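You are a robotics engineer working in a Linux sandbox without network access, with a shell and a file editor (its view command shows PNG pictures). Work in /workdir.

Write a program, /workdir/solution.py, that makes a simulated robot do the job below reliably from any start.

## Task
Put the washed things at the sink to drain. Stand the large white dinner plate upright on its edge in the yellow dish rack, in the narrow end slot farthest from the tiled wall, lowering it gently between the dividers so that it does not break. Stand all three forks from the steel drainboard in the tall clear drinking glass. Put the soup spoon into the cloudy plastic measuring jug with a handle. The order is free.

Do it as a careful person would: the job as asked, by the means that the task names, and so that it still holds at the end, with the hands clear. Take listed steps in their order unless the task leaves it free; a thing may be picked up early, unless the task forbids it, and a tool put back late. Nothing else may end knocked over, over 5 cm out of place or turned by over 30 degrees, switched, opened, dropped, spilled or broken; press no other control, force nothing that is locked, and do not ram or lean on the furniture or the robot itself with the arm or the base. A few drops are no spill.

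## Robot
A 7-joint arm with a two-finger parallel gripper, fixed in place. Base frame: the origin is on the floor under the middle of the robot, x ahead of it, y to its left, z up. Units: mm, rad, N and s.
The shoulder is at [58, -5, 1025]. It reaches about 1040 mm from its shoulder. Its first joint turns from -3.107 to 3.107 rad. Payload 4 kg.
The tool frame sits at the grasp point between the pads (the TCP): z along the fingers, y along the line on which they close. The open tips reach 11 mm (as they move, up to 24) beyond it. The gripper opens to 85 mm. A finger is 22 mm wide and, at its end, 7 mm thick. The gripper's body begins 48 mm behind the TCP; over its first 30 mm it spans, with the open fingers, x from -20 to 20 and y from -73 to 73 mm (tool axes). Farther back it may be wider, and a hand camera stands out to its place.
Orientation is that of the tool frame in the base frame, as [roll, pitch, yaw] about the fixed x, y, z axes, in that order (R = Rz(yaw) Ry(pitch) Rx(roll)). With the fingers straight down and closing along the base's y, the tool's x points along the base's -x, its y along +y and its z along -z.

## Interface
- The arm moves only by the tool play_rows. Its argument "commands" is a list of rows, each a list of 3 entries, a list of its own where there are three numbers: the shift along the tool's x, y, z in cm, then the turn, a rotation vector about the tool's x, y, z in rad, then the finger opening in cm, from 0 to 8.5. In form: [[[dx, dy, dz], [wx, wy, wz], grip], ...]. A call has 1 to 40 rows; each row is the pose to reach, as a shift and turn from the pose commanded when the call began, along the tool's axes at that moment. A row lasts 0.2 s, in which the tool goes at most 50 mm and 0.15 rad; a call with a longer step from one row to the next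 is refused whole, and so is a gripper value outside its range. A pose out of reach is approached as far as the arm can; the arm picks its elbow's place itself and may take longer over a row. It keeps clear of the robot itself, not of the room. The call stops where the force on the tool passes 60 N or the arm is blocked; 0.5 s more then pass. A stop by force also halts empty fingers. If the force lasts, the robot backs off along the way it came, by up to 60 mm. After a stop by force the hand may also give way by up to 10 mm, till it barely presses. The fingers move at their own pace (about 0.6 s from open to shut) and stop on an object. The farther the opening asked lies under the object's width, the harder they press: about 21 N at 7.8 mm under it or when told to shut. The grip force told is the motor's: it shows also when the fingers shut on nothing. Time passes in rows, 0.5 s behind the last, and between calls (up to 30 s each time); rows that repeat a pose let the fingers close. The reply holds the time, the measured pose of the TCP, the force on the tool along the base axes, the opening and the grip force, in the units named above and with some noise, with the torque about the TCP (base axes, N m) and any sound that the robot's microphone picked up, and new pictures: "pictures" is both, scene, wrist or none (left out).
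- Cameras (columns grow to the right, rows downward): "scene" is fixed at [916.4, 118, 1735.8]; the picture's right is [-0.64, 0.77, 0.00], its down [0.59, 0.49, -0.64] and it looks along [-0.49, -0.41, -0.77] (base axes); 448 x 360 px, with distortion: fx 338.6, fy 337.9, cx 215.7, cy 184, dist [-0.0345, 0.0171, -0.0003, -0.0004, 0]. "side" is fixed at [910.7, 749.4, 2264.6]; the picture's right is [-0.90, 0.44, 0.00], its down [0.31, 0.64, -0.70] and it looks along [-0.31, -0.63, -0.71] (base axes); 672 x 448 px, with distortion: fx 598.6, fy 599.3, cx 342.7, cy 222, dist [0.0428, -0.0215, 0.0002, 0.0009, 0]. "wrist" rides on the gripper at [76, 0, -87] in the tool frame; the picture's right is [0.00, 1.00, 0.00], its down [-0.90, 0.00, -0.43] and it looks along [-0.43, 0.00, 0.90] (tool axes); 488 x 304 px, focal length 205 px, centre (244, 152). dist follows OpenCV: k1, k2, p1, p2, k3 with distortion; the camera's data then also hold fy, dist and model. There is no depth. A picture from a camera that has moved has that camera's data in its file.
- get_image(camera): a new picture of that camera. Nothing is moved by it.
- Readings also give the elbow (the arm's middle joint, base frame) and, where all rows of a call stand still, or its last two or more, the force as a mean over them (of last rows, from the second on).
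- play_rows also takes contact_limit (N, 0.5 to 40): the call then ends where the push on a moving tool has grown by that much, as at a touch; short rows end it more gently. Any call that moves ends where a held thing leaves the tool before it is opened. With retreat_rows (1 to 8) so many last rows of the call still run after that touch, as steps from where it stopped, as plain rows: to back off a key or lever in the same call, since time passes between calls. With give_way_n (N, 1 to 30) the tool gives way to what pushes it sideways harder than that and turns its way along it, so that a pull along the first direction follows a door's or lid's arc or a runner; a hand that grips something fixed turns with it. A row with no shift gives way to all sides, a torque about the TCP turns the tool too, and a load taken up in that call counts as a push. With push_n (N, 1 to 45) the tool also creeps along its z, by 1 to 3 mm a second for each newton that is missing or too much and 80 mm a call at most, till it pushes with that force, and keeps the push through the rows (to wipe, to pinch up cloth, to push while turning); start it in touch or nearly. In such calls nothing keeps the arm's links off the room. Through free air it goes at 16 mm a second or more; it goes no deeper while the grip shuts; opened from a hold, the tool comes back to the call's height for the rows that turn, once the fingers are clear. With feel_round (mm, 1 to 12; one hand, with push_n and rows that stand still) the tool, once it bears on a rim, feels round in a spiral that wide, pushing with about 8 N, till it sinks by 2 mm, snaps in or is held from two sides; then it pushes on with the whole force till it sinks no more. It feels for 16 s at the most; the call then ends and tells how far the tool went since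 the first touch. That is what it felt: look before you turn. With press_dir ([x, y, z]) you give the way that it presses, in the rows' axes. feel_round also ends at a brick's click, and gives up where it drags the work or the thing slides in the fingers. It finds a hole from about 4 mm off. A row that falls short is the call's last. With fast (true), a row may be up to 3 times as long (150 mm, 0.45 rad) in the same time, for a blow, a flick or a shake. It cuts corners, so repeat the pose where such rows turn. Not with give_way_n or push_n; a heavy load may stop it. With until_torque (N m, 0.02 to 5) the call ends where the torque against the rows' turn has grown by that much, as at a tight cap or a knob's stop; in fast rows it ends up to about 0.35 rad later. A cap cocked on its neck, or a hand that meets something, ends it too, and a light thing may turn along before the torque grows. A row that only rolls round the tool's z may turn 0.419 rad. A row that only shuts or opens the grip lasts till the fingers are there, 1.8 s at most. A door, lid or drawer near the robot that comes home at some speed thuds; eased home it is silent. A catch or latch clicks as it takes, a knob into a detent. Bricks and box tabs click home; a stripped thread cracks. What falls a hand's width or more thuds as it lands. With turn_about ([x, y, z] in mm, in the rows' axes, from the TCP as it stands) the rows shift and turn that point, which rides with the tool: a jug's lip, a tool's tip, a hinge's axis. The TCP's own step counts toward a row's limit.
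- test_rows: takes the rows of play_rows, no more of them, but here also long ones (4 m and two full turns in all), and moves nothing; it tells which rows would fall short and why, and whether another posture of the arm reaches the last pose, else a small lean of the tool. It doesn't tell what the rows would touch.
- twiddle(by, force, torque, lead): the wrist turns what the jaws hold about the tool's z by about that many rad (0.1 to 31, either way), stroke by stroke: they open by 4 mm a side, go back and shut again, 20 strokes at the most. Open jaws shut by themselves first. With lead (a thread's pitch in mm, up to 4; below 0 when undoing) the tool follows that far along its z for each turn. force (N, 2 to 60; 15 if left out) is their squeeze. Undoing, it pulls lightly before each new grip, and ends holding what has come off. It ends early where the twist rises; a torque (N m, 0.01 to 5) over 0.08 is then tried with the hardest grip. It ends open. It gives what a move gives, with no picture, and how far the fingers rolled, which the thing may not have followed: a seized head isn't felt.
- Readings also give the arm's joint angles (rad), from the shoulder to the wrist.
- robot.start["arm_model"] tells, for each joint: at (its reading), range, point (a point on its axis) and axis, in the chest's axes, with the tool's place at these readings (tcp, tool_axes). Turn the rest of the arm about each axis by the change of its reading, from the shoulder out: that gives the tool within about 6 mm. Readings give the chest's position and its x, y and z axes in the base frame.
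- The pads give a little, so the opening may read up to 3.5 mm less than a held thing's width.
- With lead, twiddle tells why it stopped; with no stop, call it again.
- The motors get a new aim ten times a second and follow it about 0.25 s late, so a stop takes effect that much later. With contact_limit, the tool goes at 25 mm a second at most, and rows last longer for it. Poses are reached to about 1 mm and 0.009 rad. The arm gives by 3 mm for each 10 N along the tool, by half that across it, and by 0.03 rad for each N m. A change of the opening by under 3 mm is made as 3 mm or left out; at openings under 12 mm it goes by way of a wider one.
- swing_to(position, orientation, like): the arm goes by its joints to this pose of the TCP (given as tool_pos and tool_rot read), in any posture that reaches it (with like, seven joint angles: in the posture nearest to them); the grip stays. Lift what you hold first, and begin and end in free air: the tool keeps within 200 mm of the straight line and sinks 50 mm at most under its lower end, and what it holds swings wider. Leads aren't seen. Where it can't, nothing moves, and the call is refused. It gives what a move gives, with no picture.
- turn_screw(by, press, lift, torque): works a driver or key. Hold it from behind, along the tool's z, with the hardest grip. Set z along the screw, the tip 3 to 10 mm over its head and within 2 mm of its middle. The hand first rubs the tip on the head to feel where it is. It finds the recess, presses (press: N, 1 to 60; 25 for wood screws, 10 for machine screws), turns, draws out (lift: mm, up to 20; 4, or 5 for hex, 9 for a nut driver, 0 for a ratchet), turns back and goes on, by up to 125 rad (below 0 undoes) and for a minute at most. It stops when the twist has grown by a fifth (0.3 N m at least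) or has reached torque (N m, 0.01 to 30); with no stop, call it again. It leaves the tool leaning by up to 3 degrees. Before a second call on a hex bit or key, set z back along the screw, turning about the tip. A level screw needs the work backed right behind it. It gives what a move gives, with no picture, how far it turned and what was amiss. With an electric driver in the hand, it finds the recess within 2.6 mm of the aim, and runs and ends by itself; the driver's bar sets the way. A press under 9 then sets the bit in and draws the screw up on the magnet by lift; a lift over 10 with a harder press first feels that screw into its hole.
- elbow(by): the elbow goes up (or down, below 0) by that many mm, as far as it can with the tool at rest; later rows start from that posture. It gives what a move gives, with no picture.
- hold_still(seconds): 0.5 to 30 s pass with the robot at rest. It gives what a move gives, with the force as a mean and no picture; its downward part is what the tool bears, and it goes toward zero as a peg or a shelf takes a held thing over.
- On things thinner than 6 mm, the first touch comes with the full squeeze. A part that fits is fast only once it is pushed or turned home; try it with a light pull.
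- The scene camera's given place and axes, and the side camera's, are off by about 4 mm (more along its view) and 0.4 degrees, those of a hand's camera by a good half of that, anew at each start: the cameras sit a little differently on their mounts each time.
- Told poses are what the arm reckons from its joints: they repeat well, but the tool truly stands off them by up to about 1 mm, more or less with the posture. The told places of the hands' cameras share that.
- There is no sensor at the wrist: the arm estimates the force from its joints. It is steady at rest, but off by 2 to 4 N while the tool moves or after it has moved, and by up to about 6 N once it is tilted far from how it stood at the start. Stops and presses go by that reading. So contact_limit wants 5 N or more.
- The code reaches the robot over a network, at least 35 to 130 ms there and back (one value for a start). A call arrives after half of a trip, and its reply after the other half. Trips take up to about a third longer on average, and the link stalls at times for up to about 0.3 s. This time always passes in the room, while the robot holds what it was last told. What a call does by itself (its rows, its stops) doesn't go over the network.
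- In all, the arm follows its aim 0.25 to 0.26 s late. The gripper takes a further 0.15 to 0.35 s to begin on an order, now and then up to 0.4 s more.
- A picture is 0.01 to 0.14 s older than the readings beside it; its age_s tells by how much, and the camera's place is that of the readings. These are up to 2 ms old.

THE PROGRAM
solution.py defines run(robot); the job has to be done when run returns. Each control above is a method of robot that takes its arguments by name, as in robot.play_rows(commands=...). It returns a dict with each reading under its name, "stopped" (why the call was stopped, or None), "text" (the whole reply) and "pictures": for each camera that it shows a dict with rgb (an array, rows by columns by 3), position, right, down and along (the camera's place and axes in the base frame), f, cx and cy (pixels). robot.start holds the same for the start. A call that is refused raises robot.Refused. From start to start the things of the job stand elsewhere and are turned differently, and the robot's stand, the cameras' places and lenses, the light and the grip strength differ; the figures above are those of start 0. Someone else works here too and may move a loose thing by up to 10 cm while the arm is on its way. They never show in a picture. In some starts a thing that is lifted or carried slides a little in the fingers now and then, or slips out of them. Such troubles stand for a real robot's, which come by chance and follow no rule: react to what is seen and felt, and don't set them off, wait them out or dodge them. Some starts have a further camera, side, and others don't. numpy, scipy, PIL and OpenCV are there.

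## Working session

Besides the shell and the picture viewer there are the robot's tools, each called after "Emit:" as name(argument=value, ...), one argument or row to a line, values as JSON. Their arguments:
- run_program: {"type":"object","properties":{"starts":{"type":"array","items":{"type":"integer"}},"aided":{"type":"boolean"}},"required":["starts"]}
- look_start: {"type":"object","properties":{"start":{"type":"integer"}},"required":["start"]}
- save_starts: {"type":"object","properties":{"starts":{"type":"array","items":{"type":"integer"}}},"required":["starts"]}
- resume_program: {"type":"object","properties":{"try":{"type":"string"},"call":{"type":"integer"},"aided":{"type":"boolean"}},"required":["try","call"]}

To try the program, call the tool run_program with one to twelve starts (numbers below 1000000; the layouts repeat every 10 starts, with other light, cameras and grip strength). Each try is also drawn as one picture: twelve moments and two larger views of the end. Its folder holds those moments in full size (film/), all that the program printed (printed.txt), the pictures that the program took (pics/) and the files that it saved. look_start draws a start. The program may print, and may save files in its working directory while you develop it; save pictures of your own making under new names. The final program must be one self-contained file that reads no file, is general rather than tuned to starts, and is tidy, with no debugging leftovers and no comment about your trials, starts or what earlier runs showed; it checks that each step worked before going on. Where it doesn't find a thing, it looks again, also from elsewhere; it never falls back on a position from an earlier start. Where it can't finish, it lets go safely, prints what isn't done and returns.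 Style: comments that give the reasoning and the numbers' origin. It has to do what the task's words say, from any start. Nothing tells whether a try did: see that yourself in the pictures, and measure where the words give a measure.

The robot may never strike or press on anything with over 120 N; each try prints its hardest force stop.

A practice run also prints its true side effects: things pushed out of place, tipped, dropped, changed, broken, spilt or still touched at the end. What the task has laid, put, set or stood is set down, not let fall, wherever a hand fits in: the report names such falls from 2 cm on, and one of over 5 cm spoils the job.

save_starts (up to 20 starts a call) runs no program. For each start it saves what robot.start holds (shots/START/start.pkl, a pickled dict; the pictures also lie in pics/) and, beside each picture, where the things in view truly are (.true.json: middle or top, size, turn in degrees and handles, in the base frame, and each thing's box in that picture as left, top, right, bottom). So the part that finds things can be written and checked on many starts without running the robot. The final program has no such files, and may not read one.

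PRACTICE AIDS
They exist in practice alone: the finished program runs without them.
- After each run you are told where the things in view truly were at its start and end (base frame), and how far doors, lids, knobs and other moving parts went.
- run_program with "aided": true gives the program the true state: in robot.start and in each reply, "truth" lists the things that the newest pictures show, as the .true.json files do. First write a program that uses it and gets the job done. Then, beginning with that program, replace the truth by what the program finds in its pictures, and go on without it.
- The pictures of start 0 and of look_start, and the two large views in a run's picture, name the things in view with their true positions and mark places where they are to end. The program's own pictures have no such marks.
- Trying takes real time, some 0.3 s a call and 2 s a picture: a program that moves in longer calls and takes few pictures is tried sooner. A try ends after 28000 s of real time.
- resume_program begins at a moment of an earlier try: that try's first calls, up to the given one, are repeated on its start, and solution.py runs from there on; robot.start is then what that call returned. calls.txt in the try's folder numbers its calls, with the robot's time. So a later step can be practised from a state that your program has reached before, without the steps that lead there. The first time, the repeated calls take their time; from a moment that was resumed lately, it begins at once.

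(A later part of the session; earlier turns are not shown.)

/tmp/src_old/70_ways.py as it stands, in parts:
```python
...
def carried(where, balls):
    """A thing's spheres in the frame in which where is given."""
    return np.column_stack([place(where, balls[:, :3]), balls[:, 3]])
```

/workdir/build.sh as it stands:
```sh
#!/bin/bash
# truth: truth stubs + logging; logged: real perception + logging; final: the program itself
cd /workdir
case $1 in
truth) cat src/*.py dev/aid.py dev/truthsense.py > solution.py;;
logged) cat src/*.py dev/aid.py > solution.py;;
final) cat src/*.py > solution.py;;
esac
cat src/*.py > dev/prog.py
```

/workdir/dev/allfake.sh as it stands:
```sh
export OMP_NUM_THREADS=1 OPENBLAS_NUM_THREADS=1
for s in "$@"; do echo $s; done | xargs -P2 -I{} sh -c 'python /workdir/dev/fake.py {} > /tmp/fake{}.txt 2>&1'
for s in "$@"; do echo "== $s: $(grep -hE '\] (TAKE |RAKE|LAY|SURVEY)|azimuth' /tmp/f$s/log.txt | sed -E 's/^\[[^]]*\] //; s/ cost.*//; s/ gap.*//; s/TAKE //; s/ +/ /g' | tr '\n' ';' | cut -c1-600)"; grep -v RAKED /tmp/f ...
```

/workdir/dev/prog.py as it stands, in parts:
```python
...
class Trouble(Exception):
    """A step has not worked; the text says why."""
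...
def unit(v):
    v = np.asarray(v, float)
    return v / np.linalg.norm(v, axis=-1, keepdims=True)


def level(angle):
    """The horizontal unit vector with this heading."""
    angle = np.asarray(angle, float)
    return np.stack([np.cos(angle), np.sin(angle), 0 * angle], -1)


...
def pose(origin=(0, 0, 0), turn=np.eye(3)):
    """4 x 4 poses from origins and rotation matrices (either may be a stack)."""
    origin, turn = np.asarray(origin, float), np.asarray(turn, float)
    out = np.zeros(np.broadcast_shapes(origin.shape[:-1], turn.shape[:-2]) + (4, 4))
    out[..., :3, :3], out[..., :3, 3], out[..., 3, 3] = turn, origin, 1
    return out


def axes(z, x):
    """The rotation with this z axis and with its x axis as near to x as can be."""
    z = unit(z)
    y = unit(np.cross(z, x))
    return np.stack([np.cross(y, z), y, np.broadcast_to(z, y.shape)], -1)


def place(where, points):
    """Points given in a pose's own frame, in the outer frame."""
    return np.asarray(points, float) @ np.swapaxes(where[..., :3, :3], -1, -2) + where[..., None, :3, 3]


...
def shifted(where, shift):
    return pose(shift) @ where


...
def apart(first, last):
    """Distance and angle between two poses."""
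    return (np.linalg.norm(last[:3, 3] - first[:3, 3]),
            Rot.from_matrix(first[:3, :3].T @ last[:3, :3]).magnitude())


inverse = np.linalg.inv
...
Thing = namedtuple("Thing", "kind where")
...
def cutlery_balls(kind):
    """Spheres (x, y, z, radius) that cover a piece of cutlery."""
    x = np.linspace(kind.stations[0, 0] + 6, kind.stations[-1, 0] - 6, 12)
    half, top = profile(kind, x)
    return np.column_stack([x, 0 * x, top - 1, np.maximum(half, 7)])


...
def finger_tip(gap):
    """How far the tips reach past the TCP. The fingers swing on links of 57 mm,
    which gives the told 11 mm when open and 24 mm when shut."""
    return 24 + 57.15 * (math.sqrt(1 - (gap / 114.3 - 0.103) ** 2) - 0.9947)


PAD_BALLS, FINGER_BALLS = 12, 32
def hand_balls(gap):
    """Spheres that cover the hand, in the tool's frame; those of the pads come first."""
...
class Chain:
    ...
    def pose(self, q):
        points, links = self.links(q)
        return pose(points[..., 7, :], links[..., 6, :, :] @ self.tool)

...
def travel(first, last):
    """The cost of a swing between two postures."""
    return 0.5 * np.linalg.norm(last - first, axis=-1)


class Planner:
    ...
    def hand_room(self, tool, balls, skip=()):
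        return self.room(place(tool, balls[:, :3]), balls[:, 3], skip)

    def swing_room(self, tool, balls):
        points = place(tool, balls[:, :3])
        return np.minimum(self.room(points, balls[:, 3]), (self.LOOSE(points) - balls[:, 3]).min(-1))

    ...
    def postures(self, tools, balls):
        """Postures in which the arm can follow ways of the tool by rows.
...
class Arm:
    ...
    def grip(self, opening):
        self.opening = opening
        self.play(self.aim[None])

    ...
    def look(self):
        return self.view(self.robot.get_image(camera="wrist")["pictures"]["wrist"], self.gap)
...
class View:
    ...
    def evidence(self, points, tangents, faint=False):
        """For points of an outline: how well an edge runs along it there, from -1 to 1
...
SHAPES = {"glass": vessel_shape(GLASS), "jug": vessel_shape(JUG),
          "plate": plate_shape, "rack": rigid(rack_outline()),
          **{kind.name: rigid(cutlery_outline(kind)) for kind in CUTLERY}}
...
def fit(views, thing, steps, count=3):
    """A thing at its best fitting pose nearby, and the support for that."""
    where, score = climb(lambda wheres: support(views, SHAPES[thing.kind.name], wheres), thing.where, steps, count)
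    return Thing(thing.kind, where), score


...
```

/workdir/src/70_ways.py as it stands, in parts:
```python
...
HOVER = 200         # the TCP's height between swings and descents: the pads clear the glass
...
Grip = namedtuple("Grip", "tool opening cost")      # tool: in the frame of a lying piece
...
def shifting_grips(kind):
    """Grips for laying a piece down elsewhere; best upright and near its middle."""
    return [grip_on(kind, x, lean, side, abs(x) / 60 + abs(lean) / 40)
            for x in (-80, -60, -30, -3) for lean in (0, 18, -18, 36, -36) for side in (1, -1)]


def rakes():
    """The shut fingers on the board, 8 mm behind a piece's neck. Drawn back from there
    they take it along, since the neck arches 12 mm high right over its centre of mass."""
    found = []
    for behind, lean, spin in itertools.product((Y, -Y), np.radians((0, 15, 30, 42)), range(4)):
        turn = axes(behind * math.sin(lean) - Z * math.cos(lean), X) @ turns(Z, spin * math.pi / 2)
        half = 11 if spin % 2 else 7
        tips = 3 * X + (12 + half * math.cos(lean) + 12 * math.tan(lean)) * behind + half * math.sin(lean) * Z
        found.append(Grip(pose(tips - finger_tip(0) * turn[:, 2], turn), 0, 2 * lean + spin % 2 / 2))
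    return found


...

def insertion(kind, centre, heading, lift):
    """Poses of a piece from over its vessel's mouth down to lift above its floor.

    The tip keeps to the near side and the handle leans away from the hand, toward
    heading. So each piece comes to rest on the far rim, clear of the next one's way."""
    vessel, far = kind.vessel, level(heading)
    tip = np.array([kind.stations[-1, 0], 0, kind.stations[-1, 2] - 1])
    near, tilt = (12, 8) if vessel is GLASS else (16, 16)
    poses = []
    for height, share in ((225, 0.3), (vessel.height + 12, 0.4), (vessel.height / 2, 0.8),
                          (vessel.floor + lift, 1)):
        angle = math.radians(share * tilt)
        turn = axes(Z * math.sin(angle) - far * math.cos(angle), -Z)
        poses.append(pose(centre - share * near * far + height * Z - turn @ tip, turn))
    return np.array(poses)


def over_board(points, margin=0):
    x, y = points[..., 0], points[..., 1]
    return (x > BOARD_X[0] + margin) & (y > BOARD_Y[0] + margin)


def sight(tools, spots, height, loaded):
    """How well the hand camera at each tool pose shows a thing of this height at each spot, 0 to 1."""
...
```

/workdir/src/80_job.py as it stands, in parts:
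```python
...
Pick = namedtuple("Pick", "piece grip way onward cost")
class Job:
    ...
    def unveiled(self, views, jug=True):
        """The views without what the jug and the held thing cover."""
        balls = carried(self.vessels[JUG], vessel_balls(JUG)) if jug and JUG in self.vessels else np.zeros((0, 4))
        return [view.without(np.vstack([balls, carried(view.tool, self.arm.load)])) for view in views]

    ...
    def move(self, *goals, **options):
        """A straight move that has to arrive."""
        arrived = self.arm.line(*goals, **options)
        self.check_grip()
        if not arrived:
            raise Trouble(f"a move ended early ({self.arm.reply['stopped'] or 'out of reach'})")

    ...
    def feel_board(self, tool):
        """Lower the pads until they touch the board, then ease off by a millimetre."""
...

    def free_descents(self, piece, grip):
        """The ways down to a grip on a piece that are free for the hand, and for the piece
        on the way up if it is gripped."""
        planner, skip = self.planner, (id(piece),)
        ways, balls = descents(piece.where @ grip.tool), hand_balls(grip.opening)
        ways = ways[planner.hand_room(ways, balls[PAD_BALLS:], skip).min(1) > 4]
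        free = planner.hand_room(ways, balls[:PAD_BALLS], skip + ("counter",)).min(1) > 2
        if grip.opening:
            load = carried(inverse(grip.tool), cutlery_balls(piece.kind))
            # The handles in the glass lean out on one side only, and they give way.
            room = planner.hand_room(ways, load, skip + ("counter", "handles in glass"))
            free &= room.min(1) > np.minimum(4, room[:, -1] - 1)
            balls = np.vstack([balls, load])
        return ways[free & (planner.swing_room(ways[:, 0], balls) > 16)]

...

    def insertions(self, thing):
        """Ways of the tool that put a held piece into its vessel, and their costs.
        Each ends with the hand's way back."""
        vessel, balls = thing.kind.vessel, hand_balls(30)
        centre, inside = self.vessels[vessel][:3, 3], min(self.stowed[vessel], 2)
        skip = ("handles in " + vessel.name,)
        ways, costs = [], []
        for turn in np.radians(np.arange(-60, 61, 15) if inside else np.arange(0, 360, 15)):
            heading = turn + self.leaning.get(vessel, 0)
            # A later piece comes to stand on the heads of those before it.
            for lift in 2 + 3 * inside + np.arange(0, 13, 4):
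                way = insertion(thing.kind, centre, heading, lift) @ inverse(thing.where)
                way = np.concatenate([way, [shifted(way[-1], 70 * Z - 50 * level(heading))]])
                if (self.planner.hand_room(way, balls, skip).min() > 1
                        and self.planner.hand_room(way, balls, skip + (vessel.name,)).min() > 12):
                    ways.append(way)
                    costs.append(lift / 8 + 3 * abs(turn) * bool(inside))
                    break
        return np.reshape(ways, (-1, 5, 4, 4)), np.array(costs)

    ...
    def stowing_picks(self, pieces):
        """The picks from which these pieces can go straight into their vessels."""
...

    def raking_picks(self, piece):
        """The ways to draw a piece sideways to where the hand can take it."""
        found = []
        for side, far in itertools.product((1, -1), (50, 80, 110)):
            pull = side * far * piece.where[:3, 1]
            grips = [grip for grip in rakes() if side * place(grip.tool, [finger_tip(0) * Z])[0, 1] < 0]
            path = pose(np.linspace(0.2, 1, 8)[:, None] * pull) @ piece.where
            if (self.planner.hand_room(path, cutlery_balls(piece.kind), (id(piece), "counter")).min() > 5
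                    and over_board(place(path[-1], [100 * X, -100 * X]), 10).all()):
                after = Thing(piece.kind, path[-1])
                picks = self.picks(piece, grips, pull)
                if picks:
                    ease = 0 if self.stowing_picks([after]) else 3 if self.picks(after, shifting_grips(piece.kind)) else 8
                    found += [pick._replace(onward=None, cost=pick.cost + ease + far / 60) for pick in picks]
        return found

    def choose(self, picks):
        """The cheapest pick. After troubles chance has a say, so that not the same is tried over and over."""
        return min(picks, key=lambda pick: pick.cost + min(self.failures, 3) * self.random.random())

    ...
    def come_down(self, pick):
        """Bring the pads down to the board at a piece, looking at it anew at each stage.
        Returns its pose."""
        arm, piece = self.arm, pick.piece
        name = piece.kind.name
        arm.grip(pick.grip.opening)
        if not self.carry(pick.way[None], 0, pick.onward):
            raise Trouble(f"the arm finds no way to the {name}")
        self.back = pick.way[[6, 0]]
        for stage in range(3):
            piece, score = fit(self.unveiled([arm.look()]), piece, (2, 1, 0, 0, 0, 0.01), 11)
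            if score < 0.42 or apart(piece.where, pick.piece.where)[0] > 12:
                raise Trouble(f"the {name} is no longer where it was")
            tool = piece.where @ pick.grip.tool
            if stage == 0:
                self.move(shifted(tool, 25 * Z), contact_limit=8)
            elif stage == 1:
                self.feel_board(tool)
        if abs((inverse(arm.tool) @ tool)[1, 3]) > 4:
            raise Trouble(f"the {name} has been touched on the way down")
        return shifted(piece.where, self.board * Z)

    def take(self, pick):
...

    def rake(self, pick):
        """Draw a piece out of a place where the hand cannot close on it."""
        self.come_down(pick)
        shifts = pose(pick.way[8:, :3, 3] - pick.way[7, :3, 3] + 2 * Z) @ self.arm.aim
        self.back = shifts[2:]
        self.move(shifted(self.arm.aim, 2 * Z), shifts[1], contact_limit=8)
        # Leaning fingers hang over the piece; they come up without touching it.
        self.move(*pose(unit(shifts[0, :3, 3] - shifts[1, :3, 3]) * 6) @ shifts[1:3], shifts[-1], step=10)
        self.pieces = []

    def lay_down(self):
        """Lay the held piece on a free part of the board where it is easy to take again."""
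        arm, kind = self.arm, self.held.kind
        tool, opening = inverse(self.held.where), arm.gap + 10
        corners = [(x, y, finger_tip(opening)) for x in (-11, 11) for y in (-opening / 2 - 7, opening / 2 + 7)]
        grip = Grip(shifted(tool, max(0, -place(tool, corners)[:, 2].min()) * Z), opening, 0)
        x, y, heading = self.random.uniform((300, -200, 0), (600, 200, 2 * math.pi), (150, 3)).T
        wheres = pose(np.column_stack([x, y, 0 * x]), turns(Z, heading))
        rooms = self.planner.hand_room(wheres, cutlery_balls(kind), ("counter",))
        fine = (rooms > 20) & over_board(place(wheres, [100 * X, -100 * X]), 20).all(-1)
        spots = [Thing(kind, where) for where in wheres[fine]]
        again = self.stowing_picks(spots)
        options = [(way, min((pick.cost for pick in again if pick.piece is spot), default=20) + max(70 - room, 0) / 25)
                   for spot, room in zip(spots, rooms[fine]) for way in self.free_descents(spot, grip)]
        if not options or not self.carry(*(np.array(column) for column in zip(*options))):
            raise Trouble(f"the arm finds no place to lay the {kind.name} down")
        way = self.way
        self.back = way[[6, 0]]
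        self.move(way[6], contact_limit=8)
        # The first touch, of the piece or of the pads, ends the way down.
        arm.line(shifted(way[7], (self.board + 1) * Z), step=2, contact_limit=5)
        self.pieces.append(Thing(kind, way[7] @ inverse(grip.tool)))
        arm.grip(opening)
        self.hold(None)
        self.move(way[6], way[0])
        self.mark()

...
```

```bash
cd /workdir && python - <<'EOF'
p='src/70_ways.py'; s=open(p).read()
a=s.index('def rakes():'); b=s.index('def insertion(')
s=s[:a]+'''def rakes(side):
    """The shut fingers on the board, 8 mm behind a piece's neck, to push it toward its y
    times side. The neck arches 13 mm high, and the centre of mass lies under it."""
    corners = np.array([(x, y, finger_tip(0)) for x in (-11, 11) for y in (-7, 7)])
    found = []
    for heading, lean, spin in itertools.product(np.radians(np.arange(0, 360, 30)), np.radians((12, 28, 42)), range(4)):
        turn = axes(level(heading) * math.sin(lean) - Z * math.cos(lean), level(heading + spin * math.pi / 2))
        tips = corners @ turn.T
        low = tips[:, 2].min()
        # Where the fingers' edges pass the neck's height; the foremost of them does the pushing.
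        edges = tips + np.maximum(13 + low - tips[:, 2:], 0) * turn[:, 2] / turn[2, 2]
        ahead = side * np.maximum(side * edges[:, 1], side * tips[:, 1])
        front = np.argmax(side * ahead)
        if tips[front, 2] - low < 9:
            x = edges[side * ahead > side * ahead[front] - 2, 0].mean()
            found.append(Grip(pose((3 - x, -12 * side - ahead[front], -low), turn), 0,
                              lean + np.ptp(np.sort(side * ahead)[-2:]) / 5))
    return found


def descents(tool, shoulder):
    """Ways down to a tool pose near the board: upright, along the fingers and, for places
    at the end of the arm's reach, slanting from its side. The last 25 mm are upright."""
    out = np.array([Z, -tool[:3, 2], Z + 0.7 * unit((shoulder - tool[:3, 3]) * (1, 1, 0))])
    rise = out * ((HOVER - 25 - tool[2, 3]) / out[:, 2])[:, None]
    shifts = np.linspace(1, 0, 7)[:, None] * rise[:, None] + 25 * Z
    return pose(np.concatenate([shifts, 0 * shifts[:, :1]], 1)) @ tool


'''+s[b:]
open(p,'w').write(s)

p='src/80_job.py'; s=open(p).read()
a=s.index('    def free_descents('); b=s.index('    def insertions(')
s=s[:a]+'''    def free_descents(self, piece, grip, shift=(0, 0, 0)):
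        """The ways down to a grip on a piece (or beside it by shift) that are free for the
        hand and, if the fingers are to close on it, for the piece on the way up."""
        planner, skip, balls = self.planner, (id(piece),), hand_balls(grip.opening)
        ways = descents(shifted(piece.where @ grip.tool, shift), planner.chain.points[1])
        ways = ways[planner.hand_room(ways, balls[PAD_BALLS:], skip).min(1) > 4]
        free = planner.hand_room(ways, balls[:PAD_BALLS], skip + ("counter",)).min(1) > 2
        if grip.opening:
            load = carried(inverse(grip.tool), cutlery_balls(piece.kind))
            room = planner.hand_room(ways, load, skip + ("counter",))
            free &= room.min(1) > np.minimum(4, room[:, -1] - 1)
            balls = np.vstack([balls, load])
        return ways[free & (planner.swing_room(ways[:, 0], balls) > 16)]

    def picks(self, piece, grips, pull=None):
        """The picks of a piece with these grips that the arm can follow. With pull, their
        ways go on by that shift and from there up again."""
        options = [(grip, way) for grip in grips for way in self.free_descents(piece, grip)]
        if pull is not None:
            options = [(grip, np.concatenate([way, [shifted(way[-1], pull / 2)], up[::-1]])) for grip, way in options
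                       if self.planner.hand_room(shifted(way[-1], pull / 2), hand_balls(0), (id(piece), "counter")) > 4
                       for up in self.free_descents(piece, grip, pull)]
        if not options:
            return []
        grips, ways = zip(*options)
        number, q, cost = self.planner.postures(np.array(ways), hand_balls(30))
        cost += 0.5 * travel(self.arm.joints, q[:, 0]) + [
            grips[k].cost + np.linalg.norm(ways[k][0, :2, 3] - ways[k][6, :2, 3]) / 300 for k in number]
        return [Pick(piece, grips[k], ways[k], q[n, 0], cost[n]) for n, k in enumerate(number)]

'''+s[b:]
a=s.index('    def raking_picks('); b=s.index('    def choose(')
s=s[:a]+'''    def raking_picks(self, piece):
        """The ways to draw a piece sideways, at best to where it can be stowed from."""
        found = []
        for side, far in itertools.product((1, -1), (40, 75, 110)):
            pull = side * far * piece.where[:3, 1]
            path = pose(np.linspace(0.2, 1, 8)[:, None] * pull) @ piece.where
            if (self.planner.hand_room(path, cutlery_balls(piece.kind), (id(piece), "counter")).min() > 3
                    and over_board(place(path[-1], [100 * X, -100 * X]), 10).all()):
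                after = Thing(piece.kind, shifted(path[-1], -8 * unit(pull)))
                ease = 0 if self.stowing_picks([after]) else 2 if self.picks(after, shifting_grips(piece.kind)) else 8
                found += [pick._replace(onward=None, cost=pick.cost + ease - far / 200)
                          for pick in self.picks(piece, rakes(side), pull)]
        return found

'''+s[b:]
a=s.index('        for stage in range(3):\n            piece, score'); b=s.index('        if abs((inverse(arm.tool) @ tool)')
s=s[:a]+'''        for stage in range(3):
            view, = self.unveiled([arm.look()])
            # From high up it may be out of sight. Else it scores over 0.5, and under 0.4 if it is amiss.
            if stage or view.evidence(*SHAPES[name](piece.where, view.eye))[1].mean() > 0.5:
                piece, score = fit([view], piece, (2, 1, 0, 0, 0, 0.01), 11)
                if score < 0.42 or apart(piece.where, pick.piece.where)[0] > 12:
                    raise Trouble(f"the {name} is no longer where it was")
            tool = piece.where @ pick.grip.tool
            if stage == 0:
                self.move(shifted(tool, 25 * Z), contact_limit=8)
            elif stage == 1:
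                self.feel_board(tool)
'''+s[b:]
a=s.index('    def rake('); b=s.index('    def lay_down(')
s=s[:a]+'''    def rake(self, pick):
        """Draw a piece out of a place where the hand cannot close on it."""
        self.come_down(pick)
        start = shifted(self.arm.aim, 2 * Z)
        ahead, *up = pose(pick.way[[9, 10, -1], :3, 3] - pick.way[7, :3, 3]) @ start
        self.move(start, ahead, contact_limit=8)
        self.back, self.pieces = up, []
        # The fingers come off the piece before they rise.
        self.move(shifted(ahead, 6 * unit(start[:3, 3] - ahead[:3, 3])), *up, step=10)

'''+s[b:]
s=s.replace("2 * math.pi), (150, 3)).T","2 * math.pi), (300, 3)).T")
open(p,'w').write(s)
EOF
./build.sh truth; time bash dev/allfake.sh 0 1 2 5 9 3
```

```text
== 0: SURVEY;spoon [ 474. -192.] 0deg at x -55 lean 35;
      1   File "/workdir/solution.py", line 1673, in work
      1   File "/workdir/solution.py", line 1779, in wrapped
      1   File "/workdir/solution.py", line 1792, in run
      1   File "/workdir/solution.py", line 554, in sample
      1   File "/workdir/solution.py", line 666, in evidence
      1 [35 t35] END pictures 13 cpu 4
      1 [35 t35] Traceback (most recent call last):
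      1 cv2.error: OpenCV(4.12.0) /io/opencv/modules/imgproc/src/imgwarp.cpp:694: error: (-215:Assertion failed) !ssize.empty() in function 'remapBilinear'
== 1: SURVEY;fork [371. 18.] -39deg at x -3 lean 0;
      1   File "/workdir/solution.py", line 1673, in work
      1   File "/workdir/solution.py", line 1779, in wrapped
      1   File "/workdir/solution.py", line 1792, in run
      1   File "/workdir/solution.py", line 554, in sample
      1   File "/workdir/solution.py", line 666, in evidence
      1 [36 t38] END pictures 13 cpu 5
      1 [36 t38] Traceback (most recent call last):
      1 cv2.error: OpenCV(4.12.0) /io/opencv/modules/imgproc/src/imgwarp.cpp:694: error: (-215:Assertion failed) !ssize.empty() in function 'remapBilinear'
== 2: SURVEY;fork [420. 161.] 56deg at x -54 lean 42;
      1   File "/workdir/solution.py", line 1673, in work
      1   File "/workdir/solution.py", line 1779, in wrapped
      1   File "/workdir/solution.py", line 1792, in run
      1   File "/workdir/solution.py", line 554, in sample
      1   File "/workdir/solution.py", line 666, in evidence
      1 [36 t38] END pictures 13 cpu 4
      1 [36 t38] Traceback (most recent call last):
      1 cv2.error: OpenCV(4.12.0) /io/opencv/modules/imgproc/src/imgwarp.cpp:694: error: (-215:Assertion failed) !ssize.empty() in function 'remapBilinear'
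== 5: SURVEY;spoon [ 474. -193.] 0deg at x -54 lean 42;
      1   File "/workdir/solution.py", line 1673, in work
      1   File "/workdir/solution.py", line 1779, in wrapped
      1   File "/workdir/solution.py", line 1792, in run
      1   File "/workdir/solution.py", line 554, in sample
      1   File "/workdir/solution.py", line 666, in evidence
      1 [36 t37] END pictures 13 cpu 4
      1 [36 t37] Traceback (most recent call last):
      1 cv2.error: OpenCV(4.12.0) /io/opencv/modules/imgproc/src/imgwarp.cpp:694: error: (-215:Assertion failed) !ssize.empty() in function 'remapBilinear'
== 9: SURVEY;spoon [ 474. -193.] 0deg at x -54 lean 42;
      1   File "/workdir/solution.py", line 1673, in work
      1   File "/workdir/solution.py", line 1779, in wrapped
      1   File "/workdir/solution.py", line 1792, in run
      1   File "/workdir/solution.py", line 554, in sample
      1   File "/workdir/solution.py", line 666, in evidence
      1 [35 t36] END pictures 13 cpu 4
      1 [35 t36] Traceback (most recent call last):
      1 cv2.error: OpenCV(4.12.0) /io/opencv/modules/imgproc/src/imgwarp.cpp:694: error: (-215:Assertion failed) !ssize.empty() in function 'remapBilinear'
== 3: SURVEY;fork [593. 71.] 58deg at x -54 lean 42;
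      1   File "/workdir/solution.py", line 1673, in work
      1   File "/workdir/solution.py", line 1779, in wrapped
      1   File "/workdir/solution.py", line 1792, in run
      1   File "/workdir/solution.py", line 554, in sample
      1   File "/workdir/solution.py", line 666, in evidence
      1 [38 t43] END pictures 13 cpu 5
      1 [38 t43] Traceback (most recent call last):
      1 cv2.error: OpenCV(4.12.0) /io/opencv/modules/imgproc/src/imgwarp.cpp:694: error: (-215:Assertion failed) !ssize.empty() in function 'remapBilinear'
real	0m15.403s
user	0m27.665s
sys	0m1.677s
```

```bash
cd /workdir && cat build.sh && cat dev/truthsense.py && cat dev/aid.py && wc -l src/*.py
```

```text
#!/bin/bash
# truth: truth stubs + logging; logged: real perception + logging; final: the program itself
cd /workdir
case $1 in
truth) cat src/*.py dev/aid.py dev/truthsense.py > solution.py;;
logged) cat src/*.py dev/aid.py > solution.py;;
final) cat src/*.py > solution.py;;
esac
cat src/*.py > dev/prog.py

# ---- truth stubs for the kinematic stand-in
line_field=edge_field=lambda rgb:None
def first_rack(robot): return rack_truth(robot.start['truth'])
def _T(view,name): return truths(view.picture['truth'],RACK[0],name)
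def find_mount(views): return np.zeros(3)
def refit_rack(views,rack): return rack,1
def find_vessel(views,vessel):
    for c,yaw,t in _T(views[-1],vessel.name): return Thing(vessel,pose(c*(1,1,0)+(27.5*level(yaw) if vessel is JUG else 0),turns(Z,yaw+math.pi))),1
def refit_vessel(views,thing): return find_vessel(views,thing.kind)
def find_pieces(views):
    return [Thing(kind,pose(c*(1,1,0),turns(Z,yaw))) for kind in (FORK,SPOON) for c,yaw,t in _T(views[-1],kind.name) if -5<c[2]<20]
def find_plate(views):
    for c,yaw,t in _T(views[-1],'plate'):
        R=turns(Y,-math.radians(t['tilt'])); return Thing(PLATE,pose(c+14*R[:,2],R)),1
def fit(views,thing,steps,count=3): return thing,1
def refit_held(view,thing): return thing,1

# ======== development logging (not part of the final program)
import pickle,sys,time,traceback
def rack_truth(T):
    slot=[t for t in T if 'slot' in t['name']][0]
    R=turns(Z,math.radians(slot['yaw'])); c=np.array(slot['top'],float)+155.6*R[:,1]; c[2]=850
    return pose(c,R)
SHOTS=[]; RACK=[None]; JOB=[None]; SEEN={}; LOG=[]; NOW={}; LAST={}
def log(t,loud=False):
    t=f'[{LAST.get("calls",0)} t{LAST.get("time",0):.0f}] {t}'; LOG.append(t)
    if loud: print(t)
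def truths(T,rack,name):
    out=[]
    for t in T or ():
        if name in t['name'] and 'centre' in t:
            c=place(inverse(rack),[t['centre']])[0]; yaw=math.radians(t.get('yaw',0))-math.atan2(rack[1,0],rack[0,0])
            out.append((c,yaw,t))
    return out
def versus(thing,where=None):
    """believed minus true middle, from the newest pictures that show it"""
    job=JOB[0]; where=thing.where if where is None else where; n=thing.kind.name.split()[-1]
    mid=place(where,[{'plate':(0,0,-14),'glass':(0,0,75),'jug':(27.5,0,65)}.get(n,(0,0,7.4))])[0]
    best=None
    for p in SHOTS[-1:-12:-1]:
        for c,yaw,t in truths(p['truth'],job.arm.to_base,n):
            if best is None or np.linalg.norm(mid-c)<np.linalg.norm(best[0])-20: best=(mid-c,yaw,t)
    if best is None: return f'{n} {mid.round()}'
    d=(math.degrees(math.atan2(where[1,0],where[0,0])-best[1])+180)%360-180
    return f'{thing.kind.name} {mid.round()} err {best[0].round(1)}'+(f' {d:.1f}deg' if n in('fork','spoon') and mid[2]<20 else f' tilt {best[2]["tilt"]}')
def logged(robot):
    class L:
        start=robot.start; Refused=robot.Refused; last=robot.start; calls=0
        def __getattr__(s,k):
            f=getattr(robot,k)
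            def g(**kw):
                L.calls+=1; LAST['calls']=L.calls
                fr=sys._getframe(1); names=[]
                while fr is not None:
                    if 'self' in fr.f_locals and isinstance(fr.f_locals['self'],Job) and fr.f_code.co_name not in ('work','move','carry','persist','clear_board','__init__','wrapped','<listcomp>'): names.append(f'{fr.f_code.co_name}')
                    fr=fr.f_back
                tag='/'.join(names[::-1])
                try: r=f(**kw)
                except robot.Refused as e:
                    log(f'{tag} REFUSED {str(e)[:40]} {np.round(L.last["joint angles"],2)} {np.round(kw.get("like",0),2)}'); raise
                job=JOB[0]
                if k=='get_image':
                    p=dict(r['pictures'][kw['camera']])
                    p.update(truth=r.get('truth'),cam=kw['camera'],gap=L.last['finger_gap'],call=L.calls,tool_pos=L.last['tool_pos'],tool_rot=L.last['tool_rot'],tag=tag)
                    if job: p.update(to_base=job.arm.to_base,held=job.held and (job.held.kind.name,job.held.where),stowed={v.name:n for v,n in job.stowed.items()},mount=job.arm.mount,
                                     vessels={v.name:w for v,w in job.vessels.items()},pieces=[(x.kind.name,x.where) for x in job.pieces],plate=job.plate)
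                    SHOTS.append(p); r['pictures'][kw['camera']]['truth']=r.get('truth')
                    if job and r.get('truth'):
                        tool=inverse(RACK[0])@job.arm.to_base@job.arm.tool
                        for n in ('fork','spoon','glass','jug','plate','rack'):
                            for c,yaw,t in truths(r['truth'],RACK[0],n):
                                if job.held and n in job.held.kind.name and np.linalg.norm(c-place(tool@job.held.where,[(0,0,0)])[0])<30: continue
                                if not any(np.linalg.norm(c-o)<(2.5 if c[2]<90 or n=='plate' else 15) for o in SEEN.get(n,[])):
                                    SEEN.setdefault(n,[]).append(c); log(f'     TRUE {n} {c.round()} yaw {round((math.degrees(yaw)+180)%360-180)} tilt {t["tilt"]} z {np.array(t["foot_top_z"])-850}')
                elif 'tool_pos' in r:
                    L.last=r; LAST['time']=r['time']
                    if r['stopped'] and 'feel_board' not in tag: log(f'{tag} STOP {r["stopped"][:50]} F {r["contact_force"]} z {r["tool_pos"][2]-850:.1f} gap {r["finger_gap"]}')
                    if 'sound' in r['text'] or 'heard' in r['text']: log(f'{tag} SOUND {[l for l in r["text"].split(chr(10)) if "sound" in l or "heard" in l]}',True)
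                return r
            return g
    return L()
def instrument():
    G=globals()
    def scored(name):
        f=G[name]
        def w(*a,**k):
            r=f(*a,**k); caller=sys._getframe(1).f_code.co_name
            if caller in('come_down','stow','take_plate','rack_plate','locate','look_at_rack','check_seat'):
                th=r[0]
                if name=='refit_rack': log(f'  {caller} rack {r[1]:.2f} '+(f'err {(inverse(RACK[0])@JOB[0].arm.to_base@th)[:2,3].round(1)} ' if RACK[0] is not None else '')+f'shift {th[:2,3].round(1)} mount {JOB[0].arm.mount.round(1)}')
                else: log(f'  {caller} {name if caller=="locate" else ""} {r[1]:.2f} '+versus(th,JOB[0].arm.tool@th.where if name=='refit_held' else None)+(f' slid {np.linalg.norm(place(th.where,[95*X])-place(a[1].where,[95*X])):.0f} gap {JOB[0].arm.gap:.1f}' if name=='refit_held' else ''))
            return r
        G[name]=w
    for n in ('fit','refit_held','refit_vessel','find_vessel','find_plate','refit_rack'): scored(n)
    fp=G['find_pieces']
    def pieces(views):
        r=fp(views)
        for p in r: log(f'  piece {support(views,SHAPES[p.kind.name],p.where) if views[0].edges is not None else 0:.2f} '+versus(p))
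        return r
    G['find_pieces']=pieces
    def method(name):
        f=getattr(Job,name)
        def wrapped(job,*a):
            extra=''
            if name in('take','rake'):
                t=a[0].grip.tool; w=a[0].piece.where
                extra=f' {a[0].piece.kind.name} {w[:2,3].round()} {math.degrees(math.atan2(w[1,0],w[0,0])):.0f}deg at x {place(t,[24*Z])[0,0]:.0f} lean {math.degrees(math.acos(-t[2,2])):.0f} cost {a[0].cost:.1f}'
            log(name.upper()+extra)
            try: return f(job,*a)
            except Trouble as e: log(f'!! {name}: {e}'); raise
            finally:
                if name=='take_plate' and job.held: log(f'  azimuth {math.degrees(math.atan2(-job.way[2,1,2],-job.way[2,0,2]))%360:.0f} gap {job.arm.gap}')
                if name=='take': log(f'  board {job.board:.1f} gap {job.arm.gap:.1f}')
        setattr(Job,name,wrapped)
    for n in ('survey','take','rake','lay_down','stow','take_plate','lower_plate'): method(n)
def run(robot):
    np.set_printoptions(suppress=True,linewidth=200)
    instrument(); robot=logged(robot)
    if robot.start.get('truth'): RACK[0]=rack_truth(robot.start['truth'])
    t0=time.process_time()
    try:
        JOB[0]=Job(robot); JOB[0].work()
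    except Exception: log(traceback.format_exc(),True)
    finally:
        log(f'END pictures {len(SHOTS)} cpu {time.process_time()-t0:.0f}',True)
        pickle.dump(SHOTS,open('shots.pkl','wb')); open('log.txt','w').write('\n'.join(LOG)+'\n')
   97 src/00_head.py
   92 src/10_sizes.py
  237 src/20_plan.py
  111 src/30_arm.py
  133 src/40_view.py
  127 src/50_fit.py
  168 src/60_find.py
  121 src/70_ways.py
  600 src/80_job.py
 1686 total
```

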